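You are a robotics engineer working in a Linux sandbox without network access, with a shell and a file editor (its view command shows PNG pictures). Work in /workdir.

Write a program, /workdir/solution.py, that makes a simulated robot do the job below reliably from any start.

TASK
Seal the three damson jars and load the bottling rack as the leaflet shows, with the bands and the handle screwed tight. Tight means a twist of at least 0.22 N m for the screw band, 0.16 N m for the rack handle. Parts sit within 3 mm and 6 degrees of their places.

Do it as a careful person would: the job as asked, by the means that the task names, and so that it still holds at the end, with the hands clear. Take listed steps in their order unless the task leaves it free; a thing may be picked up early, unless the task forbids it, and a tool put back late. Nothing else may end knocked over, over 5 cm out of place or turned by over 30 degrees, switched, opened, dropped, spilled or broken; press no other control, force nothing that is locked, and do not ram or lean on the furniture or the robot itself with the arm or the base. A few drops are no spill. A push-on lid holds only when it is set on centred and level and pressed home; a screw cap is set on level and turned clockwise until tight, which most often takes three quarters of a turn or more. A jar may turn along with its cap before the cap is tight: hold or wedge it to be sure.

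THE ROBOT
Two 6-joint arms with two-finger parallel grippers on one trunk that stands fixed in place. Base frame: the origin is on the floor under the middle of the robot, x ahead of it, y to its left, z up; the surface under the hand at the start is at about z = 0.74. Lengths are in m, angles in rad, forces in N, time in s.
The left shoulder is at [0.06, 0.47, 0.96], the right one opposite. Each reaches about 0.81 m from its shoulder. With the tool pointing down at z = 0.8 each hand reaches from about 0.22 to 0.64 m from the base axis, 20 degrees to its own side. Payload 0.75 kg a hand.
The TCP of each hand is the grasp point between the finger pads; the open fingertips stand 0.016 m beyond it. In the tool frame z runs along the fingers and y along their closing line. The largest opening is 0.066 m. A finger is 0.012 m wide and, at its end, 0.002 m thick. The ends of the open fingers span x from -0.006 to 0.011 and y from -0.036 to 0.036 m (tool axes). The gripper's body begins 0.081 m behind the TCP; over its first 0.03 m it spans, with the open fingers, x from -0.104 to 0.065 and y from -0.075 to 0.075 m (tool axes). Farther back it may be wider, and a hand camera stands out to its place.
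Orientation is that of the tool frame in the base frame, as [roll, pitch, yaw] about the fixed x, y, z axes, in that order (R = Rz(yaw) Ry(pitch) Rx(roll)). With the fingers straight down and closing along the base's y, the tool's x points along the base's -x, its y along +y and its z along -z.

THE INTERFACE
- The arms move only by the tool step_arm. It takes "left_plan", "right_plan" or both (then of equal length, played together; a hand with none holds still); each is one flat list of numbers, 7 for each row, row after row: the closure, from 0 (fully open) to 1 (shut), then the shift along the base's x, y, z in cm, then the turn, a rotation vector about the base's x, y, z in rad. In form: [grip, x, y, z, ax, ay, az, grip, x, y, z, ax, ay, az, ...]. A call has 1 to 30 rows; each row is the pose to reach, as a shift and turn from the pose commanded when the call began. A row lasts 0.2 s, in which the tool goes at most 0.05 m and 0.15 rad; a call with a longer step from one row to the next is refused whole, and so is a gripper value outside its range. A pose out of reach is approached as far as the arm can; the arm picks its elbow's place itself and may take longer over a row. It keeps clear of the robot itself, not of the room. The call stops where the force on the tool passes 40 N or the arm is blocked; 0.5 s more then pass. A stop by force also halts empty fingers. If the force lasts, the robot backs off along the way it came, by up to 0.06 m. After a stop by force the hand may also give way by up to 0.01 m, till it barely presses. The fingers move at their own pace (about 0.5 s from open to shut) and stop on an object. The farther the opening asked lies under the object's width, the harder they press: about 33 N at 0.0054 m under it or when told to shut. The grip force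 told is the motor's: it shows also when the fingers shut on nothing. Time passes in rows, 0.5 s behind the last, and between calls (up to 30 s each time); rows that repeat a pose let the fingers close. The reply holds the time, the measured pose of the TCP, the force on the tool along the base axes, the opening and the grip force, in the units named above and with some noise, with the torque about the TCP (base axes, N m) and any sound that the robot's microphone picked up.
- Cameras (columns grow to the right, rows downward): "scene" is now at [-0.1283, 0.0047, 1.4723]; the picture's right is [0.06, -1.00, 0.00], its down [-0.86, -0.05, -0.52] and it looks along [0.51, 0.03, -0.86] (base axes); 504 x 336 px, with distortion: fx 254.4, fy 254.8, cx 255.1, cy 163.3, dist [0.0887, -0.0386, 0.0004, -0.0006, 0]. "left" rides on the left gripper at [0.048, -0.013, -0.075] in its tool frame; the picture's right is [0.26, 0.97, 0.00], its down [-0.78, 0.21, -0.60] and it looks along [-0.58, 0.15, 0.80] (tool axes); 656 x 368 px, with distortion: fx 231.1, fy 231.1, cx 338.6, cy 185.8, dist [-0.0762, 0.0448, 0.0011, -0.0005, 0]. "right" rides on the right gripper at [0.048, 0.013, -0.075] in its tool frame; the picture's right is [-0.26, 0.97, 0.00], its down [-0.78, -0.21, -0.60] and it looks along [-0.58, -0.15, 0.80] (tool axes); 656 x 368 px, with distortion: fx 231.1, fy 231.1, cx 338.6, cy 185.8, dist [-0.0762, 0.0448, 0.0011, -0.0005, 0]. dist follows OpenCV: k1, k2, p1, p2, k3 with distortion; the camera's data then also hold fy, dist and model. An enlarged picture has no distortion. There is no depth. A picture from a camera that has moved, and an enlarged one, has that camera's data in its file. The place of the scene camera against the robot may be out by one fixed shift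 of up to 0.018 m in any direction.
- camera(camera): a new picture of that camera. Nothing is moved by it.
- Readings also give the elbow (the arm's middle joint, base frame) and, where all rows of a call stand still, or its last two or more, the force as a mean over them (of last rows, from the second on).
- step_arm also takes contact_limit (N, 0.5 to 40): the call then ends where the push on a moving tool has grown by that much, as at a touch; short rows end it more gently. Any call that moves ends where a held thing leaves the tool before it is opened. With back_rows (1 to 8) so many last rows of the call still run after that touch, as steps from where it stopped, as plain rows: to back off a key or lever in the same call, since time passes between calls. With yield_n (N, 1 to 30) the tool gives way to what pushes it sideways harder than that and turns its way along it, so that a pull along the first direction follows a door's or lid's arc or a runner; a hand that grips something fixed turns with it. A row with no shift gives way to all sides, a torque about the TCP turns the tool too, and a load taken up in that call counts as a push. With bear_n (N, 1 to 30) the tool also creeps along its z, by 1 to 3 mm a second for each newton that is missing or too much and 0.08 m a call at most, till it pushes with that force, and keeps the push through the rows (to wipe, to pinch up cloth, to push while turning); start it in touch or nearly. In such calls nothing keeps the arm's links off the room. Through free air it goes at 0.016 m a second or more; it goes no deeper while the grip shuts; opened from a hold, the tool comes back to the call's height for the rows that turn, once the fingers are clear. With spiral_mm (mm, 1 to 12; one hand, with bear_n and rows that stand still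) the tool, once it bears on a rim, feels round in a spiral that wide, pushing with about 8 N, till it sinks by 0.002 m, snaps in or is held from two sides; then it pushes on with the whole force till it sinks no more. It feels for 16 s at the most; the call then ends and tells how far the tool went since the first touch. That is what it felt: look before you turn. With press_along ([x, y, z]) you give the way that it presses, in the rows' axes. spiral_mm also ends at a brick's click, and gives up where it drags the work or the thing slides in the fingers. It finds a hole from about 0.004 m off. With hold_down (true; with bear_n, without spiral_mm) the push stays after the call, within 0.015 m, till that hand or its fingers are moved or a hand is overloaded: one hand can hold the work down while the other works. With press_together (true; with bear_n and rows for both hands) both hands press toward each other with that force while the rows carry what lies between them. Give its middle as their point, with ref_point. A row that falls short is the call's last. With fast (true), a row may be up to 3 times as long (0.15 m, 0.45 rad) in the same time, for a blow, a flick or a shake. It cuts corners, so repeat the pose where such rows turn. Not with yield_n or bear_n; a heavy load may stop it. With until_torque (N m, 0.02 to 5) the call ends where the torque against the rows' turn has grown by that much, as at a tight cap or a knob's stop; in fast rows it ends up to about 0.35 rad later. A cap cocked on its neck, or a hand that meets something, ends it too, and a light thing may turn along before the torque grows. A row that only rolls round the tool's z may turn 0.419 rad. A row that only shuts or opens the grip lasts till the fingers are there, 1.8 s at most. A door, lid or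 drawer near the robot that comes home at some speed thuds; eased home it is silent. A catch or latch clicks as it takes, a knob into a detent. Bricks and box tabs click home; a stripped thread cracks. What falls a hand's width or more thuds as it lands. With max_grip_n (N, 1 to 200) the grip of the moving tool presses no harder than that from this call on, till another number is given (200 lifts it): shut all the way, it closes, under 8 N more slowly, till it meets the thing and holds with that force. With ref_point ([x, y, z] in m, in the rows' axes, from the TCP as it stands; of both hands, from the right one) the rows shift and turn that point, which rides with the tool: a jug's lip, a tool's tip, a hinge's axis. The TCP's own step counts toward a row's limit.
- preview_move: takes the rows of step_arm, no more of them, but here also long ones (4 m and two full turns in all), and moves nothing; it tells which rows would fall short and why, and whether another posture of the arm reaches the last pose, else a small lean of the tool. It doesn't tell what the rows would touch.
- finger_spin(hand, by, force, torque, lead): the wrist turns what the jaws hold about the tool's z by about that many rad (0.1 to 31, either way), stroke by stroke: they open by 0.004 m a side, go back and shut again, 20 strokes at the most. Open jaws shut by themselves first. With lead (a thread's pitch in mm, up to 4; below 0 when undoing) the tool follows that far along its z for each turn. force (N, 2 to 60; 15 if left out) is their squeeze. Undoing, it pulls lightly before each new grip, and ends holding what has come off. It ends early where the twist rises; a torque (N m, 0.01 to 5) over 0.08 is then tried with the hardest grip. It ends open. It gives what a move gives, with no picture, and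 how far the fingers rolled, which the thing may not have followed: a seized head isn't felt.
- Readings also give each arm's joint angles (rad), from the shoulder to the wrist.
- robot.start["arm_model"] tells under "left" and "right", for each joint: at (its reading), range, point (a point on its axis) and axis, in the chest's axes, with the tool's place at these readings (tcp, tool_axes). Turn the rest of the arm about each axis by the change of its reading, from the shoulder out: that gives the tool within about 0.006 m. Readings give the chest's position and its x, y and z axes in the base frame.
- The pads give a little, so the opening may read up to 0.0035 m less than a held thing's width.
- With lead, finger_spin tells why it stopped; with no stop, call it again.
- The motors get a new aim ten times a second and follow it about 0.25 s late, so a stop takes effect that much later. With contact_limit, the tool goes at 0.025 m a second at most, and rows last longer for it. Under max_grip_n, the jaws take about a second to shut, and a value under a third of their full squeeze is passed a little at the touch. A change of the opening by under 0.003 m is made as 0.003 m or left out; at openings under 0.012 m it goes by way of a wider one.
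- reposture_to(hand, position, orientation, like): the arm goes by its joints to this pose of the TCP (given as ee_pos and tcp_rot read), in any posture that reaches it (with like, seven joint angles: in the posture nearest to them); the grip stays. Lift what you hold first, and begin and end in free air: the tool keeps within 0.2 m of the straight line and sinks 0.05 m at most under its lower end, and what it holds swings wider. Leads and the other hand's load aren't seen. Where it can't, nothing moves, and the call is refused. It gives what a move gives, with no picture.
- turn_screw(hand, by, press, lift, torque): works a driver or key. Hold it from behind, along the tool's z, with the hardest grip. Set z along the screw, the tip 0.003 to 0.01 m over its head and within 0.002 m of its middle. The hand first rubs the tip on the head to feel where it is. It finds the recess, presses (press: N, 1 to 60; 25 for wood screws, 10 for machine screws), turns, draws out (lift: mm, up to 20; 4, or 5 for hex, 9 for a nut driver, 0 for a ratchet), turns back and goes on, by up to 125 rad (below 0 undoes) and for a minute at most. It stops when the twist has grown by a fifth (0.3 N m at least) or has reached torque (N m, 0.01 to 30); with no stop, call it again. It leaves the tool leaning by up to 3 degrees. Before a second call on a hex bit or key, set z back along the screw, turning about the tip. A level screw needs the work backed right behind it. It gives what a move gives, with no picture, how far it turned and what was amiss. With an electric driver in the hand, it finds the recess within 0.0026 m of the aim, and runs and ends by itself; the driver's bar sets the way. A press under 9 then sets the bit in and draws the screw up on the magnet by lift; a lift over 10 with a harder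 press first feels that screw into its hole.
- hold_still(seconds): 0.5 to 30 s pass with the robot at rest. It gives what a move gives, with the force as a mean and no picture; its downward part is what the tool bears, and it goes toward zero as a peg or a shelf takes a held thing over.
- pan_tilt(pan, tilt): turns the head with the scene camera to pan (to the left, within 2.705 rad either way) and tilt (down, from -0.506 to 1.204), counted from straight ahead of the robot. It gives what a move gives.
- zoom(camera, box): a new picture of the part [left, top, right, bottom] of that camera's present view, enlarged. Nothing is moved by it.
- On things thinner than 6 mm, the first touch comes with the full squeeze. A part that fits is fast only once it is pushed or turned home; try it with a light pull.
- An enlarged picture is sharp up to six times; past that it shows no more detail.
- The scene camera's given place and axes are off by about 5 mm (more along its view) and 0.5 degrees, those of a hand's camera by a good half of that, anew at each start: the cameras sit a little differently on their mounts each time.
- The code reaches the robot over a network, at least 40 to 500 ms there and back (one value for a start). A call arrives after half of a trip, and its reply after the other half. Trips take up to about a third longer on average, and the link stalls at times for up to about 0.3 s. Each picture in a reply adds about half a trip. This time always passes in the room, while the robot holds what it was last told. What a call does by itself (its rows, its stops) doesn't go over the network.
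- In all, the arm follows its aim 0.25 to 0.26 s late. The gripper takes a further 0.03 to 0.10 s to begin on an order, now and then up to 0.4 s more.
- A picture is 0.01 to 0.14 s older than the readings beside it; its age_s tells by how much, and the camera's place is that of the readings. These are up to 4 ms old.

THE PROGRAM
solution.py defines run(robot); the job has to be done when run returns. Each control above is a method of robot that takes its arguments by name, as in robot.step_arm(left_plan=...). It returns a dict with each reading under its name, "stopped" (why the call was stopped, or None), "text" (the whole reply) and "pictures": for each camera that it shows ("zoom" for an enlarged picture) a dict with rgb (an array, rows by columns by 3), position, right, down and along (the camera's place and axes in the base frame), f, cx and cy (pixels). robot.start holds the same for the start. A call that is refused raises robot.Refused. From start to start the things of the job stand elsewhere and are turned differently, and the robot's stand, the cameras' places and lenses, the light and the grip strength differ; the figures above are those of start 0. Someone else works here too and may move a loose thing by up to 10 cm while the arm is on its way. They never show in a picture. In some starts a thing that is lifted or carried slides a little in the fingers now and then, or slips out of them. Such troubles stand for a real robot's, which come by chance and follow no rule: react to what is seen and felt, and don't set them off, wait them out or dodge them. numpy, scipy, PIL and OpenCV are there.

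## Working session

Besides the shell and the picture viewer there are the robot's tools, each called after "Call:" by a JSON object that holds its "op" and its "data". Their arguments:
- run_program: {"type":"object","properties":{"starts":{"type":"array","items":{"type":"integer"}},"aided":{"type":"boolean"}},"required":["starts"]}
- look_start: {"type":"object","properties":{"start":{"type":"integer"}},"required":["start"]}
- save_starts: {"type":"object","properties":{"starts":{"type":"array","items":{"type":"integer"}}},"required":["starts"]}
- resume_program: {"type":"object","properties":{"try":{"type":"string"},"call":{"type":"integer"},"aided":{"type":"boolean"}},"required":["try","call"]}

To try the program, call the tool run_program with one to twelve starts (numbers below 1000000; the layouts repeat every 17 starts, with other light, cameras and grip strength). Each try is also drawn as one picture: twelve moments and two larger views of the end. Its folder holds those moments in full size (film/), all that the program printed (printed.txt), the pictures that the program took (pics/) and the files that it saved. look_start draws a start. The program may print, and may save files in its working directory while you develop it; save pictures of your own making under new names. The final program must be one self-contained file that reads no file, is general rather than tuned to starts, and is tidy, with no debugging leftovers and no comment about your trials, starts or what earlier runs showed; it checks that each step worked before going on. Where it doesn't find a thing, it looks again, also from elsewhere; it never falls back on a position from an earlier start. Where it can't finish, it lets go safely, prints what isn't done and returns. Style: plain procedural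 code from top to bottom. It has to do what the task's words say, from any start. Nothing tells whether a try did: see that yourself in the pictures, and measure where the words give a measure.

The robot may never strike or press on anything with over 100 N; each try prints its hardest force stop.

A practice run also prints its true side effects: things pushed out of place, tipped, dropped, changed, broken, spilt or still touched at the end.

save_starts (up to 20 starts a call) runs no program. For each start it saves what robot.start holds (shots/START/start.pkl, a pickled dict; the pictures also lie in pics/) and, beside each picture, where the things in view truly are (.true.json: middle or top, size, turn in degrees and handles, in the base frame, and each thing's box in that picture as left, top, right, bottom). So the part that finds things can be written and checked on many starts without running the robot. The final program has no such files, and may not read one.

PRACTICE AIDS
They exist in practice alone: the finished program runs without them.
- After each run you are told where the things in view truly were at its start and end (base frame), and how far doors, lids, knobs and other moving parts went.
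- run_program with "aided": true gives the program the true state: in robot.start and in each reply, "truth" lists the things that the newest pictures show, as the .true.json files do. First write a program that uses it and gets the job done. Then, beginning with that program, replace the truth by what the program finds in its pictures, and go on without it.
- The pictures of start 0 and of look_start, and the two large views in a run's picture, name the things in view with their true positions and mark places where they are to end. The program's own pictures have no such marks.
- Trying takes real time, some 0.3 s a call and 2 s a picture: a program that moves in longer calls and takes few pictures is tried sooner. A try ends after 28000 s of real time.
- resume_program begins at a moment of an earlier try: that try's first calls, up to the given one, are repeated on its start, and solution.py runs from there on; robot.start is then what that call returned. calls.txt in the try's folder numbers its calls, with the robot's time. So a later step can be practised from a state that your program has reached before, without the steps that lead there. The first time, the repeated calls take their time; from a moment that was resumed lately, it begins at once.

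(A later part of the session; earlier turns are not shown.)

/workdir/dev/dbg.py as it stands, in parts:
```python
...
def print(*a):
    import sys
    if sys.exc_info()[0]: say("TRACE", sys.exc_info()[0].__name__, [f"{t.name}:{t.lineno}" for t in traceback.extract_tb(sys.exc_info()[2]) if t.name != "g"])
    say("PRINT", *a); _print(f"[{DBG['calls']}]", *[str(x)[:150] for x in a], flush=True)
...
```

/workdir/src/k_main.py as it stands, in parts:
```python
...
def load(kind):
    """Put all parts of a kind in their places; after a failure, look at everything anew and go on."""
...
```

```bash
cd /workdir && cat src/c_vision.py; cat dev/dbg.py; cat dev/drill.py; ls runs | tail -20
```

```text
# ---------------------------------------------------------------- the parts' shapes

def tube(r_out, z0, z1, edges="tbw", r_in=0.0, x=0.0, y=0.0):
    """A tube or cylinder, sizes in mm. Edges that show: t(op) and b(ottom) rims, T and B inner rims, w(all).

    A g among them marks glass, which hides only glass.
    """
    return (x / 1e3, y / 1e3, r_in / 1e3, r_out / 1e3, z0 / 1e3, z1 / 1e3, edges)


CUPS = [0.0662 * heading(np.pi / 2 + k * 2 * np.pi / 3) for k in range(3)]
SHAPE = {
    "rack": [tube(104.6, 0, 4, "t"), tube(13.8, 4, 20, "tw"), tube(3, 20, 34, "tw")]
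    + [tube(34.4, 4, 26, "tTw", 31.3, 1e3 * c[0], 1e3 * c[1]) for c in CUPS],
    "jar": [tube(30, 0, 64, "bwg"), tube(26, 64, 84, "g"), tube(20.2, 84, 92, "g"), tube(27.3, 3, 63, "w"),
            tube(23, 63, 81, "")],
    "ring": [tube(26, 0, 2.4, "tbTBw", 21)],
    "lid": [tube(26, 0, 9.2)],
    "band": [tube(30, 0, 21.4, "bBw", 28), tube(30, 21.4, 22.8, "tTB", 20.2)],
    "handle": [tube(13.3, 0, 3.9, "tbBw", 3.3), tube(7.5, 3.9, 95.2, "w"), tube(16.95, 95.2, 135, "tbTw", 4.1)],
    "thermometer": [tube(0.3, 0, 2, "b"), tube(1.3, 2, 4, ""), tube(2.5, 4, 85, "w"), tube(21, 85, 98)],
}
# Arcs that show on a jar's glass top: radius, height, from and to which angle off the viewer, darker inside (1) or out.
JAR_ARCS = [(20.0, 84.3, 0, 50, -1), (23.2, 80.7, 0, 150, 1), (26.7, 78.0, 0, 90, 1), (26.4, 80.4, 0, 30, -1),
            (25.9, 83.9, 30, 180, 1), (20.0, 91.9, 70, 180, 1), (20.6, 84.0, 135, 180, 1), (29.3, 65.3, 60, 115, 1)]
HEIGHT = {kind: max(t[5] for t in tubes) for kind, tubes in SHAPE.items()}
RADIUS = {kind: max(t[3] for t in tubes) for kind, tubes in SHAPE.items()}
SIZE = {kind: np.hypot(HEIGHT[kind], RADIUS[kind]) for kind in SHAPE}
# Parts that stand out by their colour are found by their outline in this mix of the log red, green and blue.
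TINT = {"ring": np.array([1.0, -1.0, 0.0]), "band": np.array([0.4, 0.6, -1.0]), "jar": np.array([-0.5, -0.4, -0.3])}


def middle(kind, pose):
    return pose[0] + pose[1][:, 2] * HEIGHT[kind] / 2


def opaque(kind):
    return [t for t in SHAPE[kind] if "g" not in t[6]]


def hidden(eye, points, tubes, slack=0.0003):
    """Which of the points lie behind one of the tubes, seen from eye (all in the tubes' frame)."""
    ray, out = points - eye, np.zeros(len(points), bool)
    a = ray[:, 0] ** 2 + ray[:, 1] ** 2 + 1e-18
    dz = np.where(np.abs(ray[:, 2]) < 1e-9, 1e-9, ray[:, 2])
    for x, y, r_in, r_out, z0, z1, _ in tubes:
        ox, oy = eye[0] - x, eye[1] - y
        b, c = ray[:, 0] * ox + ray[:, 1] * oy, ox * ox + oy * oy
        t0, t1 = (z0 + slack - eye[2]) / dz, (z1 - slack - eye[2]) / dz
        square = b * b - a * (c - (r_out - slack) ** 2)
        root = np.sqrt(np.maximum(square, 0))
        enter = np.maximum(np.maximum(np.minimum(t0, t1), 0), (-b - root) / a)
        leave = np.minimum(np.minimum(np.maximum(t0, t1), 1), (-b + root) / a)
        hit = (square > 0) & (enter < leave)
        if r_in > 0:
            square = b * b - a * (c - (r_in + slack) ** 2)
            root = np.sqrt(np.maximum(square, 0))
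            hit &= ~((square > 0) & ((-b - root) / a <= enter) & ((-b + root) / a >= leave))
        out |= hit
    return out


def outline(kind, pose, eye, step):
    """Points on the part's visible edges, a step apart, with their tangents and outward directions."""
    eye, layers = pose[1].T @ (eye - pose[0]), {}
    for x, y, r_in, r_out, z0, z1, edges in SHAPE[kind]:
        found = layers.setdefault("g" in edges, [np.zeros((0, 9))])
        for mark, r, z, cap, wall in (("t", r_out, z1, 1, 1), ("b", r_out, z0, -1, 1),
                                      ("T", r_in, z1, 1, -1), ("B", r_in, z0, -1, -1)):
            if mark in edges:
                a = np.linspace(0, 2 * np.pi, max(8, int(2 * np.pi * r / step)), endpoint=False)
                radial = np.stack([np.cos(a), np.sin(a), 0 * a], 1)
                P = [x, y, z] + r * radial
                rim = np.hstack([P, radial[:, [1, 0, 2]] * [-1, 1, 0], wall * radial + cap * UP])
                if kind in TINT:
                    rim = rim[cap * (eye[2] - z) * wall * ((eye - P) * radial).sum(1) < 0]
                found.append(rim)
        off = np.hypot(eye[0] - x, eye[1] - y)
        if "w" in edges and off > r_out:
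            n = max(1, int((z1 - z0) / step))
            heights = np.outer(z0 + (z1 - z0) * (np.arange(n) + 0.5) / n, UP)
            for sign in (-1, 1):
                radial = heading(np.arctan2(eye[1] - y, eye[0] - x) + sign * np.arccos(r_out / off))
                found.append(np.hstack([[x, y, 0] + r_out * radial + heights, np.tile(np.r_[UP, radial], (n, 1))]))
    layers = {glass: np.vstack(found) for glass, found in layers.items()}
    found = [P[~hidden(eye, P[:, :3], SHAPE[kind] if glass else opaque(kind))] for glass, P in layers.items()]
    for r, z, start, end, sign in JAR_ARCS if kind == "jar" else ():
        a = np.arange(np.radians(start), np.radians(end), 700 * step / r) + 350 * step / r
        a = np.arctan2(eye[1], eye[0]) + np.r_[a, -a]
        radial = np.stack([np.cos(a), np.sin(a), 0 * a], 1)
        found.append(np.hstack([(r * radial + z * UP) / 1e3, radial[:, [1, 0, 2]] * [-1, 1, 0], sign * radial]))
    found = np.vstack(found)
    return pose[0] + found[:, :3] @ pose[1].T, found[:, 3:6] @ pose[1].T, found[:, 6:] @ pose[1].T


# ---------------------------------------------------------------- pictures

def project(view, points):
    X = (np.asarray(points) - view["pose"][0]) @ view["pose"][1]
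    depth = np.maximum(X[..., 2], 1e-3)
    x, y = X[..., 0] / depth, X[..., 1] / depth
    if view["dist"] is not None:
        k1, k2, p1, p2, k3 = view["dist"]
        r2 = np.minimum(x * x + y * y, 4.0)
        k = 1 + r2 * (k1 + r2 * (k2 + r2 * k3))
        x, y = x * k + 2 * p1 * x * y + p2 * (r2 + 2 * x * x), y * k + p1 * (r2 + 2 * y * y) + 2 * p2 * x * y
    return np.stack([view["cx"] + view["fx"] * x, view["cy"] + view["fy"] * y], -1)


def read_view(picture):
    """A picture with its camera's data as read; "log" is its smoothed logarithm, "mask" what is not to be used."""
    u, _, vt = np.linalg.svd(np.stack([picture["right"], picture["down"], picture["along"]], 1))
    rgb = np.asarray(picture["rgb"])
    return {"rgb": rgb, "log": cv2.GaussianBlur(np.log(rgb.astype(np.float32) + 20), (0, 0), 0.8),
            "pose": (np.array(picture["position"], float), u @ vt), "mask": np.zeros(rgb.shape[:2], bool),
            "fx": picture["f"], "fy": picture.get("fy", picture["f"]), "cx": picture["cx"], "cy": picture["cy"],
            "dist": picture.get("dist")}


def in_view(view, pixels, border=3):
    rows, cols = view["mask"].shape
    u, v = pixels[..., 0], pixels[..., 1]
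    inside = (u > border) & (u < cols - 1 - border) & (v > border) & (v < rows - 1 - border)
    inside[inside] = ~view["mask"][v[inside].astype(int), u[inside].astype(int)]
    return inside


def pixel_size(view, point):
    """The length in m that one pixel covers at a point."""
    return max(0.03, (point - view["pose"][0]) @ view["pose"][1][:, 2]) / view["fx"]


def sample(image, pixels):
    pixels = pixels.astype(np.float32)
    return cv2.remap(image, pixels[..., 0], pixels[..., 1], cv2.INTER_LINEAR, borderMode=cv2.BORDER_REPLICATE)


def image_edges(view, P, tangent, outward):
    """Pixels of edge points, and the edges' outward normals in the picture."""
    p = project(view, P)
    along = project(view, P + 1e-4 * tangent) - p
    n = along[:, ::-1] * [1, -1] / (np.linalg.norm(along, axis=1)[:, None] + 1e-12)
    n *= np.where(((project(view, P + 1e-4 * outward) - p) * n).sum(1) < 0, -1, 1)[:, None]
    return p, n


def seen_edges(view, kind, pose, covers=(), spacing=5.0):
    """A part's edge points that no other part (covers: kind and pose) hides, with their pixels and normals."""
    eye = view["pose"][0]
    P, tangent, outward = outline(kind, pose, eye, max(spacing * pixel_size(view, pose[0]), 0.0008))
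    keep = (P - eye) @ view["pose"][1][:, 2] > 0.02
    for other, (p, R) in covers:
        keep &= ~hidden(R.T @ (eye - p), (P - p) @ R, opaque(other), -0.0003)
    return (P[keep],) + image_edges(view, P[keep], tangent[keep], outward[keep])


def nearest_edges(view, tint, p, n, reach):
    """For each pixel, the offset along its normal to the best edge within about reach pixels, and that edge's weight."""
    step = max(0.5, reach / 6)
    s = np.arange(-np.ceil(2 * reach / step) - 2, np.ceil(2 * reach / step) + 2.5) * step
    line = p[:, None] + s[:, None] * n[:, None]
    side = (n[:, ::-1] * [1, -1])[:, None]
    profile = sum(sample(view["log"], line + k * side) for k in (-1.2, 0, 1.2)) / 3
    rise = (profile[:, 2:] - profile[:, :-2]) / min(2 * step, 2.5)
    g = np.linalg.norm(rise, axis=2) if tint is None else np.maximum(-rise @ tint, 0) * 1.5
    peaks = (g[:, 1:-1] > g[:, :-2]) & (g[:, 1:-1] >= g[:, 2:])
    score = np.sqrt(np.minimum(g[:, 1:-1], 0.3)) * peaks * np.exp(-0.5 * (s[2:-2] / reach) ** 2)
    i, rows = score.argmax(1) + 1, np.arange(len(g))
    a, b, c = g[rows, i - 1], g[rows, i], g[rows, i + 1]
    real = score.max(1) > 0
    offset = s[i + 1] + step * 0.5 * (a - c) / np.minimum(a - 2 * b + c, -1e-9) * real
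    return offset, np.clip((b - 0.012) / 0.05, 0, 1) * real


def edge_field(view, tint, blur):
    """Two images that tell each pixel's edge direction, weighted by how distinct the edge is."""
    key = (None if tint is None else tuple(tint), round(blur, 1))
    if key not in view:
        image = view["log"] if tint is None else (view["log"] @ tint.astype(np.float32))[..., None]
        gy, gx = np.gradient(image, axis=(0, 1))
        xx, yy, xy = (gx * gx).sum(2), (gy * gy).sum(2), (gx * gy).sum(2)
        if tint is None:
            shading = sum(np.square(cv2.GaussianBlur(g, (0, 0), 3)).sum(2) for g in (gx, gy))
            field = np.dstack([xx - yy, 2 * xy]) / (xx + yy + 3 * shading + 0.04 ** 2)[..., None]
        else:
            field = -np.dstack([gx, gy]) / np.sqrt(xx + yy + 0.08 ** 2)[..., None]
        field[view["mask"]] = 0
        field[[0, -1]] = field[:, [0, -1]] = 0
        view[key] = cv2.GaussianBlur(field.astype(np.float32), (0, 0), blur)
    return view[key]


def edge_match(view, tint, pixels, n, blur):
    """How well edges with normals n lie on the picture's edges, summed, for each row of their pixels."""
    if tint is None:
        n = np.stack([n[:, 0] ** 2 - n[:, 1] ** 2, 2 * n[:, 0] * n[:, 1]], 1)
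    return np.einsum("spk,pk->s", sample(edge_field(view, tint, blur), pixels), n)


def moved(pose, centre, motion):
    """The pose after a motion: a shift and a rotation vector about centre."""
    R = turn(motion[3:])
    return centre + motion[:3] + R @ (pose[0] - centre), R @ pose[1]


def match_shifts(view, parts, shifts, stride, covers, spacing=8.0):
    """How well the parts' edges lie on the picture's after each of the shifts, which are a stride (pixels) apart."""
    score, count = np.zeros(len(shifts)), 1
    for i, (kind, pose) in enumerate(parts):
        P, p, n = seen_edges(view, kind, pose, list(covers) + parts[:i] + parts[i + 1:], spacing)
        if len(p):
            flow = (project(view, P + 1e-3 * EYE[:, None]) - p).reshape(3, -1) / 1e-3
            score += edge_match(view, TINT.get(kind), p + (shifts @ flow).reshape(len(shifts), -1, 2), n, 0.6 * stride)
            count += len(p)
    return score / count


def slide(view, parts, centre, spread, motion, reach, depth, covers, rolls):
    """Search a grid around motion, reach across the line of sight and depth along it, for the best matches of edges."""
    size, (eye, axes), now = pixel_size(view, centre), view["pose"], centre + motion[:3]
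    stride = max(0.7, reach / size / 11)
    steps = np.arange(-np.ceil(reach / size / stride), np.ceil(reach / size / stride) + 1) * stride
    ray, freedom = unit(now - eye), np.diag(np.square(spread[:3]))
    to_pixels = (project(view, now + 1e-3 * EYE) - project(view, now)).T / 1e-3
    across = freedom @ to_pixels.T @ np.linalg.inv(to_pixels @ freedom @ to_pixels.T)
    depths = np.linspace(-depth, depth, 5) if depth > 2 * stride * size else [0.0]
    grid = np.stack(np.meshgrid(steps, steps, depths), -1).reshape(-1, 3) @ np.vstack([across.T, ray])
    peaks = []
    for roll in rolls:
        trial = np.r_[motion[:3], turn_of(turn(roll * (UP if spread[3] < spread[5] else ray)) @ turn(motion[3:]))]
        score = match_shifts(view, [(kind, moved(pose, centre, trial)) for kind, pose in parts], grid, stride, covers)
        score *= np.exp(-0.01 * np.square((motion[:3] + grid) / spread[:3]).sum(1))
        for _ in range(3):
            i = score.argmax()
            peaks.append((score[i], trial + np.r_[grid[i], 0, 0, 0]))
            apart = grid - grid[i]
            score[np.linalg.norm(apart - 0.8 * np.outer(apart @ ray, ray), axis=1) < 2.2 * stride * size] = -1
    peaks.sort(key=lambda peak: -peak[0])
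    return [motion for score, motion in peaks[:4] if score >= min(0.7 * peaks[0][0], peaks[0][0])]


def refine(edges_at, centre, spread, motion, reach):
    """Least squares for the motion that lays edges on the pictures'.

    edges_at(motion) lists (view, tint, points, pixels, normals); spread is the prior's (3 m, 3 rad); reach is in m.
    """
    prior, motion = np.diag(1 / np.square(spread)), np.array(motion, float)
    fit = {"motion": motion, "good": 0.0, "count": 0, "info": 0 * prior}
    for wide in list(reach * 0.75 ** np.arange(max(2, int(np.log(reach / 0.0002) / 0.29)))) + [0]:
        rows = []
        for view, tint, P, p, n in edges_at(motion):
            keep = in_view(view, p)
            if keep.any():
                P, p, n, size = P[keep], p[keep], n[keep], pixel_size(view, centre)
                floor = max(1.0, 0.0003 / size)
                width = max(floor, wide / size)
                offset, weight = nearest_edges(view, tint, p, n, width)
                J = np.stack([((project(view, P + 1e-4 * d) - p) * n).sum(1) for d in EYE], 1) / 1e-4
                J = np.hstack([J, np.cross(P - centre - motion[:3], J)])
                rows.append(np.column_stack([J / width, offset / width, weight, np.full(len(P), width / floor)]))
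        if not rows:
            return fit
        rows = np.vstack(rows)
        J, offset, weight, step = rows[:, :6], rows[:, 6], rows[:, 7], np.zeros(6)
        trust = min(1.0, 60 / len(rows)) / 0.4 ** 2
        for _ in range(4):
            w = trust * weight / (1 + ((offset - J @ step) / 0.5) ** 2)
            info = (J * w[:, None]).T @ J
            step = np.linalg.solve(info + prior, J.T @ (w * offset) - prior @ motion)
        motion = np.r_[motion[:3] + step[:3], turn_of(turn(step[3:]) @ turn(motion[3:]))]
        good = float(np.mean((np.abs(offset - J @ step) * rows[:, 8] < 0.9) * np.minimum(1, 2 * weight)))
        fit = {"motion": motion, "good": good, "count": len(rows), "info": info}
    return fit


def align(views, parts, spread, search=0.0, covers=(), reach=0.001, roll=0.0):
    """Fit parts (kind and pose), moving as one body, to the views; fit["pose"] is that of the first part.

    They may be off by search (m) and roll (rad) as a whole, and after that their edges by reach (m).
    """
    centre = middle(*parts[0])

    def edges_at(motion):
        now = [(k, moved(pose, centre, motion)) for k, pose in parts]
        return [(view, TINT.get(k)) + seen_edges(view, k, pose, list(covers) + now[:i] + now[i + 1:])
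                for view in views for i, (k, pose) in enumerate(now)]

    starts, spread, rolls = [np.zeros(6)], np.array(spread), np.linspace(-roll, roll, 5 if roll else 1)
    if search:
        depth = min(0.016, 2 / norm(unit(centre - views[0]["pose"][0]) / spread[:3]))
        starts = [slide(views[0], parts, centre, spread, rough, 0.3 * search, 0.6 * depth, covers, 0.3 * rolls)[0]
                  for rough in slide(views[0], parts, centre, spread, starts[0], search, depth, covers, rolls)]
    fit = max((refine(edges_at, centre, spread, start, max(reach, search / 25)) for start in starts),
              key=lambda fit: fit["good"] * fit["count"] ** 0.3 - 0.02 * norm(fit["motion"] / spread) ** 2)
    fit["pose"], fit["centre"] = moved(parts[0][1], centre, fit["motion"]), centre + fit["motion"][:3]
    return fit


# ======== DEV ONLY ========
import pickle, time, traceback, os
np.set_printoptions(precision=1, suppress=True, linewidth=200)
DBG = {"n": 0, "calls": 0, "log": [], "views": [], "truth": None, "t0": time.time(), "fits": 0, "last": {}}
_print = print
def say(*a):
    with open("debug.txt", "a") as f: _print(f"[{DBG['calls']}]", *a, file=f)
def print(*a):
    import sys
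    if sys.exc_info()[0]: say("TRACE", sys.exc_info()[0].__name__, [f"{t.name}:{t.lineno}" for t in traceback.extract_tb(sys.exc_info()[2]) if t.name != "g"])
    say("PRINT", *a); _print(f"[{DBG['calls']}]", *[str(x)[:150] for x in a], flush=True)
_order = order
def order(name, **k):
    r = _order(name, **k); DBG["calls"] += 1; DBG["last"] = r
    if r.get("truth") is not None:
        new = r["truth"]; DBG["truth"] = new + [t for t in DBG["truth"] or [] if not any(t["name"] == u["name"] and norm(np.subtract(t["centre"], u["centre"])) < 0.04 for u in new)][:40]; DBG["truth_now"] = new
        for t in r["truth"]: DBG.setdefault("all", {})[t["name"], tuple(np.round(t["centre"], 2))] = t
    DBG["log"].append(dict(n=DBG["calls"], name=name, args=k, r={a: b for a, b in r.items() if a not in ("pictures", "text", "truth")},
                           arm={h: {a: np.copy(ARM[h].get(a)) for a in ("q", "aim", "sag", "band")} for h in ARM}))
    if r.get("stopped"): say("STOPPED", name, r["stopped"])
    for key in r:
        if "sound" in key or "reach" in key or "heard" in key: say("REPLY", key, r[key])
    return r
def keep_view(view):
    if "id" not in view:
        view["id"] = len(DBG["views"])
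        DBG["views"].append(dict({k: view[k] for k in ("pose", "fx", "fy", "cx", "cy", "dist", "q", "tool") if k in view}, id=view["id"], call=DBG["calls"], truth=DBG.get("truth_now"), fits=[],
                                 jpg=cv2.imencode(".jpg", view["rgb"][..., ::-1], [1, 96, cv2.IMWRITE_JPEG_SAMPLING_FACTOR, 0x111111])[1], mask=np.packbits(view["mask"]), shape=view["mask"].shape))
    return DBG["views"][view["id"]]
_hand_view = hand_view
def hand_view(hand, points=None):
    v = _hand_view(hand, points); keep_view(v).update(hand=hand, width=ARM[hand]["width"]); return v
_align = align
def align(views, parts, spread, search=0.0, covers=(), reach=0.001, roll=0.0):
    o = dict(roll=roll); f = _align(views, parts, spread, search, covers, reach, roll)
    if DBG.get("quiet"): return f
    c = middle(*parts[0])
    keep_view(views[0])["fits"].append(dict(parts=parts, spread=spread, search=search, covers=list(covers), reach=reach, o=o, fit=f, now=[(k, moved(p, c, f["motion"])) for k, p in parts]))
    if parts[0][0] != "rack" or f["good"] < 0.6 or "table" in WORLD: say(f"  fit v{views[0]['id']} {parts[0][0]} good {f['good']:.2f} n {f['count']} motion", f["motion"] * 1e3, "at", f["centre"] * 1e3)
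    return f
_solve = solve_errors
def solve_errors(s):
    r = _solve(s)
    if len(s) % 7 == 0: say("  solve", r, WORLD["rack"]["pose"][0] * 1e3)
    return r
NAMES = {"bottling rack": "rack", "damson jar": "jar", "rubber ring": "ring", "glass lid": "lid", "screw band": "band", "rack handle": "handle", "bottling thermometer": "thermometer"}
def truth_near(kind, p):
    T = [t for t in DBG["truth"] or [] if NAMES.get(t["name"]) == kind]
    if not T: return None
    t = min(T, key=lambda t: norm(np.array(t["centre"]) - p)); return (np.array(t["centre"]) * 1e3).round(1).tolist(), t["yaw"], t["tilt"]
def finish():
    if "lens" in ARM.get("left", {}): snap("end")
    pickle.dump(dict(log=DBG["log"], views=DBG["views"], arm={h: {k: v for k, v in a.items() if k != "lens"} for h, a in ARM.items()}, world={k: v for k, v in WORLD.items() if k != "robot"}, extra=DBG.get("extra"), all=DBG.get("all")), open("log.pkl", "wb"))
    print("done", "".join(p["kind"][0].upper() if p.get("tight") else p["kind"][0] for p in WORLD["parts"][1:] if p.get("done")), "t", DBG["last"].get("t"), "real", round(time.time() - DBG["t0"]), "cpu", round(time.process_time()), "pictures", len(DBG["views"]))
def snap(name):
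    arm = {h: dict(a, lens={k: (np.zeros(v.shape[:2] + (0,)) if k == "rgb" else v) for k, v in a["lens"].items() if k in ("rgb", "pose", "fx", "fy", "cx", "cy", "dist")}) for h, a in ARM.items()}
    pickle.dump((arm, {k: v for k, v in WORLD.items() if k != "robot"}, DBG["calls"]), open(f"snap_{name}.pkl", "wb")); say("snap", name)
def restore(robot):
    import base64
    arm, world, DBG["calls"] = pickle.loads(base64.b64decode(SNAP)); ARM.update(arm); WORLD.update(world, robot=robot); WORLD.setdefault("mishaps", []); take_readings(robot.start)
def guarded(f):
    def run(robot):
        try: f(robot)
        except Exception as e: print("CRASH", repr(e), [f"{t.name}:{t.lineno}" for t in traceback.extract_tb(e.__traceback__)[-5:]])
        finish()
    return run

def quietly(f):
    def g(*a, **k):
        q = DBG.get("quiet"); DBG["quiet"] = True
        try: return f(*a, **k)
        finally: DBG["quiet"] = q
    return g
_candidates = quietly(candidates)
def candidates(view, kind):
    F = _candidates(view, kind); d = keep_view(view); seen = []
    for f in F:
        if all(norm(f["centre"] - g["centre"]) > 0.025 for g in seen) and len(seen) < COUNT.get(kind, 1) + 1: seen.append(f)
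    d["fits"] += [dict(parts=[(kind, f["pose"])], now=[(kind, f["pose"])], covers=[], fit=f) for f in seen]
    say(f"  cand v{d['id']} {kind}", " ".join(f"{f['quality']:.2f}@{(f['centre'] * 1e3).round().astype(int).tolist()}" for f in seen)); return F
_inspect = inspect; _quality = quality
def inspect(part):
    best = []
    def q(views, kind, fit, covers): best.append((_quality(views, kind, fit, covers), len(best), fit, views, covers)); return best[-1][0]
    globals()["quality"] = q
    try: ok = quietly(_inspect)(part)
    finally: globals()["quality"] = _quality
    if best:
        s, _, f, views, covers = max(best)
        for v in views: keep_view(v)["fits"].append(dict(parts=[(part["kind"], f["pose"])], now=[(part["kind"], f["pose"])], covers=covers, fit=f))
        say(f"  inspect v{views[0]['id']} {part['kind']} {ok}", [round(float(b[0]), 2) for b in best], show(part))
    return ok
def show(part):
    k = part["kind"]; m = middle(k, part["pose"]); t = truth_near(k, m - WORLD.get("d", 0))
    return f"{k} {(m * 1e3).round().astype(int).tolist()} tilt {np.degrees(angle(part['pose'][1][:, 2], UP)):.0f}" + (f" err {((m - WORLD.get('d', 0)) * 1e3 - t[0]).round(1).tolist()} t{t[2]}" if t else "")
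_bearings = get_bearings
def get_bearings():
    _bearings(); t = truth_near("rack", np.zeros(3))
    if t: WORLD["d"] = np.r_[WORLD["rack"]["pose"][0][:2] - np.array(t[0][:2]) / 1e3, 0]
    say("bearings", WORLD.get("d", np.zeros(3)) * 1e3, "head", (compose(WORLD["head error"], WORLD["rack"]["pose"])[0] - WORLD["rack"]["pose"][0]) * 1e3, turn_of(WORLD["head error"][1]) * 1e3)

def wrap(name, before=None, after=None):
    f = globals()[name]
    def g(*a, **k):
        if before: before(*a, **k)
        r = f(*a, **k)
        if after: after(r, *a, **k)
        return r
    globals()[name] = g
def mark(*a, **k): DBG["snaps"] = DBG.get("snaps", 0) + 1; snap(f"{DBG['calls']}")
def truth_of(kind, p):
    T = [t for t in DBG.get("truth_now") or [] if NAMES.get(t["name"]) == kind and norm(np.array(t["centre"]) - p) < 0.06]
    t = min(T, key=lambda t: norm(np.array(t["centre"]) - p)) if T else None
    return f"{kind}:{(np.array(t['centre']) * 1e3).round().astype(int).tolist()} y{t['yaw']:.0f} t{t['tilt']}" if t else ""
def truths(part): return truth_of(part["kind"], middle(part["kind"], part["pose"])) + " " + (truth_of("jar", part["pose"][0] - 0.04 * UP) if part["kind"] in FLAT else "")
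wrap("next_move", mark, lambda r, kind: say("PLAN", show(r[0]), r[1][0], "lean", round(np.degrees(grips(r[0]["kind"])[r[1][1]]["lean"])), "w", grips(r[0]["kind"])[r[1][1]]["width"], "->", r[2] if isinstance(r[2], int) else (r[2][0] * 1e3, r[2][1][:, 2])))
wrap("grasp", None, lambda r, hand, part, grip, tool, force: say("gripped", show(part), "width", ARM[hand]["width"], "force", DBG["last"][hand + "_grasp_force"], "off", (r[0] + r[1] @ grip["pad"] - compose(facing(part["pose"], grip, r), (grip["pad"], EYE))[0]) * 1e3, "moved", (tool_pose(hand)[0] - r[0]) * 1e3))
wrap("height_over", None, lambda r, hand, seat: say("  over", (compose(tool_pose(hand), ARM[hand]["held"]["grip"])[0] - seat[0]) * 1e3))
wrap("settle", None, lambda r, hand, pose, point, slack, *a: slack[0] < 0.001 and say("  settled %.1f" % r, (compose(tool_pose(hand), (point, EYE))[0] - compose(pose, (point, EYE))[0]) * 1e3))
wrap("sits", None, lambda r, hand, part, place: say("SITS", r, part["kind"], (part["pose"][0] - seat_of(part["kind"], place)[0]) * 1e3, "tilt %.1f" % np.degrees(angle(part["pose"][1][:, 2], UP)), truths(part)))
wrap("twist", None, lambda r, reply, hand, axis: say("  twist %.2f" % r, "roll lag %.0f" % ((ARM[hand]["aim"] - ARM[hand]["q"])[5] * 1e3), "z %.1f" % (tool_pose(hand)[0][2] * 1e3), "w", ARM[hand]["width"], *[truth_of(k, tool_pose(hand)[0] - dz * UP) for k, dz in (("band", 0), ("jar", .05), ("handle", .05), ("rack", .11))]))
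wrap("strokes", mark, lambda r, part: say("STROKE", r[0][0], round(np.degrees(r[0][1]["lean"])), round(np.degrees(STROKE_STEP * (len(r[0][2]) - 1)))))
wrap("wrench_stance", None, lambda r, part: say("WRENCH", r[0], round(np.degrees(r[1]["lean"])), "toward %.2f" % (r[3] * rz(-0.3) @ r[2][1][:, 1] @ ((WORLD["rack"]["pose"][0] - part["pose"][0]) * [1, 1, 0]) / 0.0662)))
wrap("shows", None, lambda r, view, kind, place: say("SHOWS", r, kind, place, "v", view.get("id")))
wrap("gone", None, lambda r, view, part: r and say("GONE", show(part)))
wrap("close_in", None, lambda r, *a: r > 2.5 and say("  closed in %.1f" % r))
wrap("run_down", None, lambda r, part, most: say("RAN", round(np.degrees(r[0])), r[1]))
wrap("tighten", None, lambda r, part: say("TIGHT", r))
wrap("centre_ring", lambda *a: (mark(), say("CENTRE RING")))
wrap("survey", lambda wary: say("SURVEY", wary), lambda r, wary: say("surveyed, missing", {k: missing(k) for k in COUNT if missing(k)}))
wrap("search_table", None, lambda r, wary: say("searched, missing", {k: missing(k) for k in COUNT if missing(k)}))
if os.path.exists("debug.txt"): os.remove("debug.txt")
_accept = accept
def accept(hand, part, place):
    ok = _accept(hand, part, place); k = part["kind"]
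    if ok and int(WORLD["robot"].start["right_ee_pos"][0] * 1e4 + 0.5) % 3 == 0 and k not in DBG.setdefault("drilled", []):
        DBG["drilled"].append(k); forget(part)
        for other in loose(k): forget(other)
        raise RuntimeError("DRILL " + k)
    return ok
035_start102
035_start103
035_start106
035_start110
035_start111
035_start113
035_start117
035_start118
036_start121
036_start122
036_start124
036_start125
036_start126
036_start127
036_start129
036_start131
036_start132
036_start133
036_start134
036_start135
```

```bash
cd /workdir && grep -n "PRINT\|TRACE" runs/036_start133/debug.txt | cut -c1-220; echo; awk -F'[][]' '$2>=800 && $2<=940' runs/036_start133/debug.txt | grep -v "  fit\|twist" | cut -c1-200 | head -90
```

```text
265:[514] TRACE RuntimeError ['load:2290', 'make_move:2261', 'put_in:2098']
266:[514] PRINT Trying again: the band does not go into its place.
318:[605] TRACE RuntimeError ['load:2288', 'screw:2226', 'run_down:2163', 'grasp:1823', 'reach_round:1809', 'reachable:590']
319:[605] PRINT Trying again: the left arm cannot reach there.
349:[649] TRACE RuntimeError ['load:2288', 'screw:2226', 'run_down:2163', 'grasp:1823', 'reach_round:1809', 'reachable:590']
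350:[649] PRINT Trying again: the left arm cannot reach there.
369:[673] TRACE RuntimeError ['load:2288', 'screw:2226', 'run_down:2163', 'grasp:1823', 'reach_round:1809', 'reachable:590']
370:[673] PRINT Trying again: the left arm cannot reach there.
401:[726] TRACE RuntimeError ['load:2288', 'screw:2226', 'run_down:2163', 'grasp:1823', 'reach_round:1817', 'glide:608', 'line_to:604', 'reachable:590']
402:[726] PRINT Trying again: the left arm cannot reach there.
433:[776] TRACE RuntimeError ['load:2288', 'screw:2226', 'run_down:2163', 'grasp:1823', 'reach_round:1817', 'glide:608', 'line_to:604', 'reachable:590']
434:[776] PRINT Trying again: the left arm cannot reach there.
463:[821] TRACE RuntimeError ['load:2288', 'screw:2226', 'run_down:2163', 'grasp:1823', 'reach_round:1809', 'reachable:590']
464:[821] PRINT Trying again: the left arm cannot reach there.
494:[862] TRACE RuntimeError ['load:2290', 'make_move:2261', 'put_down:1933']
495:[862] PRINT Trying again: the band has not stayed where it was put.
536:[935] TRACE RuntimeError ['load:2290', 'make_move:2261', 'put_in:2100', 'accept:2459', 'accept:2074', 'sits:2044']
537:[935] PRINT Trying again: the band is not seen in its place.
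564:[986] TRACE RuntimeError ['load:2290', 'make_move:2260', 'take:1844', 'grasp:1823', 'reach_round:1813']
565:[986] PRINT Trying again: the band is not where it was.
674:[1160] TRACE RuntimeError ['run:2318', 'load:2290', 'make_move:2258', 'next_move:1686']
675:[1160] PRINT Giving up: no band is found. Not done: band, handle, thermometer.
677:[1162] PRINT done jjjlllrrrB t 2539.4 real 3136 cpu 250 pictures 190

[810] gripped band [525, 50, 832] tilt 1 err [1.5, 1.6, -0.1] t0 width 0.0584 force 30.9 off [-1.   0.2 -1. ] moved [-0.  -1.1  1.1]
[817] RAN 120 False
[817] snap 817
[817] STROKE left 24 127
[821] TRACE RuntimeError ['load:2288', 'screw:2226', 'run_down:2163', 'grasp:1823', 'reach_round:1809', 'reachable:590']
[821] PRINT Trying again: the left arm cannot reach there.
[822] SURVEY True
[840]   cand v123 band 0.44@[609, 56, 751] 0.00@[552, 22, 751] 0.00@[548, 67, 751]
[840] surveyed, missing {'band': 1}
[840] SHOWS False band 0 v 123
[840] SHOWS False band 1 v 123
[840] SHOWS True band 2 v 123
[842] SITS False band [ 3.6 -3.1 -8.6] tilt 0.5 band:[533, 46, 831] y-58 t0 jar:[533, 46, 790] y75 t0
[842] searched, missing {}
[842] snap 842
[842] PLAN band [526, 48, 829] tilt 1 err [1.3, -0.8, -1.7] t0 left lean 24 w 0.06 -> (array([330., 180., 740.]), array([0., 0., 1.]))
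[849] gripped band [525, 49, 832] tilt 1 err [0.3, -0.7, 0.6] t0 width 0.0575 force 31.6 off [ 0.3 -0.7  0.8] moved [ 0.2 -0.1  0.2]
[862]   inspect v129 band False [0.29, 0.25] band [326, 179, 761] tilt 3 err [-9.2, 2.4, -8.7] t90
[862] TRACE RuntimeError ['load:2290', 'make_move:2261', 'put_down:1933']
[862] PRINT Trying again: the band has not stayed where it was put.
[863] SURVEY True
[880]   cand v131 band 0.23@[341, 180, 751] 0.10@[384, 179, 751] 0.03@[382, 217, 751]
[880] surveyed, missing {'band': 1}
[880] SHOWS False band 0 v 131
[880] SHOWS False band 1 v 131
[880] SHOWS False band 2 v 131
[882]   cand v132 band 
[884]   cand v133 band 0.21@[340, 175, 751] 0.15@[381, 172, 751] 0.01@[354, 223, 751]
[887]   cand v134 band 
[889]   cand v135 band 
[892]   cand v136 band 
[894]   cand v137 band 
[897]   cand v138 band 
[899]   cand v139 band 
[902]   cand v140 band 
[904]   cand v141 band 
[907]   cand v142 band 
[909]   cand v143 band 
[909] searched, missing {'band': 1}
[909] snap 909
[909] PLAN band [387, 432, 751] tilt 0 err [-2.9, 2.8, 0.3] t0 left lean 35 w 0.06 -> 2
[918] gripped band [387, 431, 753] tilt 0 err [-3.4, 1.5, 1.3] t0 width 0.0577 force 31.1 off [-0.3 -1.   0.5] moved [0.1 0.  0.2]
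[928]   settled 0.9 [-0.1 -0.2 -0.6]
[928]   over [ 0.5 -0.9 21.4]
[929]   over [ 0.8 -0.1 13.9]
[930]   over [-0.3 -0.8 -2.5]
[935] TRACE RuntimeError ['load:2290', 'make_move:2261', 'put_in:2100', 'accept:2459', 'accept:2074', 'sits:2044']
[935] PRINT Trying again: the band is not seen in its place.
[936] SURVEY True
```

```bash
cd /workdir && for r in 125 132 121 124 129 134 135; do echo == $r; grep "PRINT\|TRACE" runs/036_start$r/debug.txt | cut -c1-220; done
```

```text
== 125
[100] TRACE RuntimeError ['load:2290', 'make_move:2260', 'take:1844', 'grasp:1823', 'reach_round:1813']
[100] PRINT Trying again: the jar is not where it was.
[503] TRACE RuntimeError ['load:2288', 'screw:2229', 'tighten:2207', 'grasp:1823', 'reach_round:1809', 'reachable:590']
[503] PRINT Trying again: the left arm cannot reach there.
[586] TRACE RuntimeError ['load:2288', 'screw:2226', 'run_down:2172', 'let_go:1916', 'glide:608', 'line_to:604', 'reachable:590']
[586] PRINT Trying again: the left arm cannot reach there.
[610] TRACE RuntimeError ['load:2288', 'screw:2226', 'run_down:2163', 'grasp:1823', 'reach_round:1809', 'reachable:590']
[610] PRINT Trying again: the left arm cannot reach there.
[634] TRACE RuntimeError ['load:2288', 'screw:2226', 'run_down:2163', 'grasp:1823', 'reach_round:1809', 'reachable:590']
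[634] PRINT Trying again: the left arm cannot reach there.
[658] TRACE RuntimeError ['load:2288', 'screw:2226', 'run_down:2163', 'grasp:1823', 'reach_round:1809', 'reachable:590']
[658] PRINT Trying again: the left arm cannot reach there.
[682] TRACE RuntimeError ['load:2288', 'screw:2226', 'run_down:2163', 'grasp:1823', 'reach_round:1809', 'reachable:590']
[682] PRINT Trying again: the left arm cannot reach there.
[706] TRACE RuntimeError ['load:2288', 'screw:2226', 'run_down:2163', 'grasp:1823', 'reach_round:1809', 'reachable:590']
[706] PRINT Trying again: the left arm cannot reach there.
[1484] PRINT done jjHBBlllrrrtjB t 2967.2 real 4282 cpu 319 pictures 201
== 132
[159] TRACE RuntimeError ['load:2290', 'make_move:2260', 'take:1844', 'grasp:1823', 'reach_round:1813']
[159] PRINT Trying again: the jar is not where it was.
[374] TRACE RuntimeError ['load:2290', 'make_move:2261', 'put_in:2089', 'look_over:1982', 'check_grip:1890']
[374] PRINT Trying again: the band is not in the fingers as it was.
[993] PRINT done jjHBBBlllrrrtj t 2222.3 real 3249 cpu 254 pictures 152
== 121
[111] TRACE RuntimeError ['load:2290', 'make_move:2260', 'take:1850', 'lift:1838', 'drive:576', 'send:548']
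[111] PRINT Trying again: the left arm was stopped: stopped in row 11 (left hand): the arm was blocked; the commanded pose is now the measured one.
[113] TRACE RuntimeError ['load:2285', 'take_stock:2267', 'back_off:1947', 'lift:1838', 'drive:579']
[113] PRINT Trying again: the left arm has not got where it was sent.
[115] TRACE RuntimeError ['load:2285', 'take_stock:2267', 'back_off:1947', 'lift:1838', 'drive:579']
[115] PRINT Trying again: the left arm has not got where it was sent.
[118] TRACE RuntimeError ['load:2285', 'take_stock:2268', 'empty_hands:2248', 'put_down:1923', 'travel:798', 'drive:576', 'send:548']
[118] PRINT Trying again: the left arm was stopped: stopped in row 11 (left hand): the arm was blocked; the commanded pose is now the measured one.
[121] TRACE RuntimeError ['load:2285', 'take_stock:2268', 'empty_hands:2248', 'put_down:1923', 'travel:798', 'drive:576', 'send:548']
[121] PRINT Trying again: the left arm was stopped: stopped in row 11 (left hand): the arm was blocked; the commanded pose is now the measured one.
[123] TRACE RuntimeError ['load:2285', 'take_stock:2267', 'back_off:1947', 'lift:1838', 'drive:579']
[123] PRINT Trying again: the left arm has not got where it was sent.
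[125] TRACE RuntimeError ['load:2285', 'take_stock:2267', 'back_off:1947', 'lift:1838', 'drive:579']
[125] PRINT Trying again: the left arm has not got where it was sent.
[128] TRACE RuntimeError ['load:2285', 'take_stock:2268', 'empty_hands:2248', 'put_down:1923', 'travel:798', 'drive:576', 'send:548']
[128] PRINT Trying again: the left arm was stopped: stopped in row 11 (left hand): the arm was blocked; the commanded pose is now the measured one.
[130] TRACE RuntimeError ['load:2285', 'take_stock:2267', 'back_off:1947', 'lift:1838', 'drive:579']
[130] PRINT Trying again: the left arm has not got where it was sent.
[132] TRACE RuntimeError ['load:2285', 'take_stock:2267', 'back_off:1947', 'lift:1838', 'drive:579']
[132] PRINT Trying again: the left arm has not got where it was sent.
[166] TRACE RuntimeError ['run:2318', 'load:2290', 'make_move:2260', 'take:1844', 'grasp:1823', 'reach_round:1813']
[166] PRINT Giving up: the jar is not where it was. Not done: jar, ring, lid, band, handle, thermometer.
[168] PRINT done  t 391.2 real 1129 cpu 112 pictures 27
== 124
[1010] PRINT done jjjHBBBlllrrrt t 2502.8 real 3522 cpu 236 pictures 148
== 129
[902] PRINT done jjjHBBBlllrrrt t 2109.5 real 3194 cpu 213 pictures 135
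== 134
[1015] PRINT done jjjHBBBlllrrrt t 2394.0 real 3497 cpu 240 pictures 148
== 135
[913] PRINT done jjjHBBBlllrrrt t 2007.7 real 3158 cpu 208 pictures 138
```

```bash
cd /workdir && cat dev/vis.py; cat tmp/ed.py; cat tmp/w2.py | head -60; python3 - <<'E'
import pickle,glob
s=pickle.load(open(sorted(glob.glob('shots/*/start.pkl'))[0],'rb'))
for j in s['arm_model']['left']['joints'] if 'joints' in s['arm_model']['left'] else s['arm_model']['left'].items(): print(j)
E
```

```text
import sys,pickle,glob,os
for f in sorted(glob.glob('/workdir/src/[a-y]_*.py')): exec(compile(open(f).read(),f,'exec'))
np.set_printoptions(precision=2,suppress=True,linewidth=200)
def overlay(view,parts,k=2,crop=True,covers=(),gamma=1.0,pad=25):
    im=cv2.resize(view['rgb'],None,fx=k,fy=k,interpolation=cv2.INTER_CUBIC); A=[]
    if gamma!=1: im=((im/255.)**gamma*255).astype(np.uint8)
    for i,(kind,pose) in enumerate(parts):
        P,p,n=seen_edges(view,kind,pose,covers); ok=in_view(view,p); A+=list(p[ok])
        for q,o in zip(p,ok): cv2.circle(im,(int((q[0]+.5)*k),int((q[1]+.5)*k)),1,[(0,255,255),(255,255,0),(255,0,255),(0,255,0)][i%4] if o else (90,90,255),-1)
    if crop and A:
        A=np.array(A); a=np.maximum(0,(A.min(0)-pad)*k).astype(int); b=((A.max(0)+pad)*k).astype(int); im=im[a[1]:b[1],a[0]:b[0]]
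    return im
def sheet(ims,out='/workdir/tmp/a.png',cols=3,size=None,labels=None):
    if size: ims=[cv2.resize(i,None,fx=min(size[0]/i.shape[1],size[1]/i.shape[0]),fy=min(size[0]/i.shape[1],size[1]/i.shape[0]),interpolation=cv2.INTER_AREA) for i in ims]
    w=max(i.shape[1] for i in ims);h=max(i.shape[0] for i in ims)
    W=np.zeros((h*((len(ims)+cols-1)//cols),w*cols,3),np.uint8)
    for j,im in enumerate(ims):
        W[(j//cols)*h:(j//cols)*h+im.shape[0],(j%cols)*w:(j%cols)*w+im.shape[1]]=im
        if labels: cv2.putText(W,str(labels[j]),((j%cols)*w+3,(j//cols)*h+14),0,0.5,(255,255,255),3); cv2.putText(W,str(labels[j]),((j%cols)*w+3,(j//cols)*h+14),0,0.5,(0,0,160),1)
    cv2.imwrite(out,W[...,::-1])
def loadlog(run): return pickle.load(open(f'/workdir/runs/{run}/log.pkl','rb'))
def mkview(d):
    rgb=cv2.imdecode(d['jpg'],1)[...,::-1].copy()
    v=dict(d,rgb=rgb,log=cv2.GaussianBlur(np.log(rgb.astype(np.float32)+20),(0,0),0.8),mask=np.unpackbits(d['mask'])[:d['shape'][0]*d['shape'][1]].reshape(d['shape'])>0)
    return v
def useworld(L): WORLD.update(L['world']); ARM.update(L['arm'])
def findrun(run):
    g=sorted(glob.glob(f'/workdir/runs/*{run}')); return os.path.basename(g[-1])
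def crop(view,parts,covers=(),size=380,pad=20,gamma=0.8,dots=True,around=None):
    im=((view['rgb']/255.)**gamma*255); im[view['mask']]+=(0,0,25); im=np.clip(im,0,255).astype(np.uint8)
    pts=[seen_edges(view,k,pose,list(covers)+parts[:i]+parts[i+1:])[1] for i,(k,pose) in enumerate(parts)]; A=np.vstack(pts) if around is None else project(view,around); A=A[in_view(dict(view,mask=view['mask']&False),A)]
    if not len(A): A=np.array([[0,0],im.shape[1::-1]])
    a=np.maximum(0,A.min(0)-pad).astype(int); b=np.minimum(im.shape[1::-1],A.max(0)+pad).astype(int)
    k=size/max(b-a); im=cv2.resize(im[a[1]:b[1],a[0]:b[0]],None,fx=k,fy=k,interpolation=cv2.INTER_CUBIC if k>1 else cv2.INTER_AREA)
    for i,p in enumerate(pts if dots else []):
        for u in ((p-a+.5)*k)[in_view(view,p)].astype(int): cv2.circle(im,(int(u[0]),int(u[1])),int(size>500),[(0,255,255),(255,255,0),(255,0,255)][i%3],-1)
    return im
def sub(f,a,b):
    f='/workdir/'+(f if '/' in f else 'src/'+f)
    s=open(f).read(); assert s.count(a)==1,(f,a,s.count(a)); open(f,'w').write(s.replace(a,b))
def fun(f,name,b):
    """replace a whole top-level function"""
    import re
    f='/workdir/'+(f if '/' in f else 'src/'+f); s=open(f).read()
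    m=re.search(r'^def '+name+r'\(.*?(?=^\n\n(?=\S)|\Z)',s,re.S|re.M); assert m,(f,name)
    open(f,'w').write(s[:m.start()]+(b.strip('\n')+'\n' if b.strip() else '')+s[m.end()+(0 if b.strip() else 2):])
# plan all moves offline
exec(open('/workdir/dev/data.py').read())
W=pickle.load(open(f'tmp/worlds{sys.argv[1]}.pkl','rb'))
for l,b in W.items():
    if len(sys.argv)>2 and str(l) not in sys.argv[2].split(','): continue
    a,w=pickle.loads(b); ARM.update(a); WORLD.clear(); WORLD.update(w,mishaps=[]); out=f"L{l}:"; t0=time.time()
    try:
        for kind in ("jar","ring","lid","band","handle","thermometer"):
            for n in range(9):
                if not open_places(kind): break
                part,(hand,g),goal=next_move(kind); k=part['kind']; G=grips(k)[g]; out+=f" {k[:2]}{hand[0].upper()}{np.degrees(G['lean']):.0f}"+('s' if G['cost']>=1 else '')
                if isinstance(goal,int):
                    part.update(pose=seat_of(k,goal),place=goal,done=True); out+=f">{goal}"
                else: part['pose']=goal; out+=f">({goal[0][0]:.2f},{goal[0][1]:.2f},t{np.degrees(angle(goal[1][:,2],UP)):.0f})"
    except RuntimeError as e: out+=' FAIL '+str(e)
    print(out,f"{time.time()-t0:.0f}s",flush=True)
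('at', [1.05976, 0.32306, 0.0, 1.15907, 0.00017, 1.67098, 1.05662])
('range', [[-3.05433, 3.05433], [-1.81514, 1.22173], [0.0, 0.0], [0.03491, 3.10669], [-3.05433, 3.05433], [-1.8326, 2.19911], [-3.05433, 3.05433]])
('point', [[0.06, 0.47, -0.048], [0.06, 0.47, 0.0], [0.06, 0.47, 0.0], [0.1342, 0.3377, 0.2656], [0.2316, 0.1639, 0.2833], [0.2803, 0.077, 0.2921], [0.2797, 0.0781, 0.1874]])
('axis', [[0.0, 0.0, -1.0], [0.8723, 0.489, 0.0], [0.0, 0.0, 0.0], [0.8723, 0.489, 0.0], [-0.4871, 0.8688, -0.0886], [0.8723, 0.489, -0.0002], [0.0058, -0.01, 0.9999]])
('slides', [False, False, False, False, False, False, False])
('tcp', [0.2792, 0.079, 0.0924])
('tool_axes', [[-1.0, 0.0024, 0.005], [0.0024, 0.9999, 0.01], [-0.005, 0.01, -0.9999]])
```

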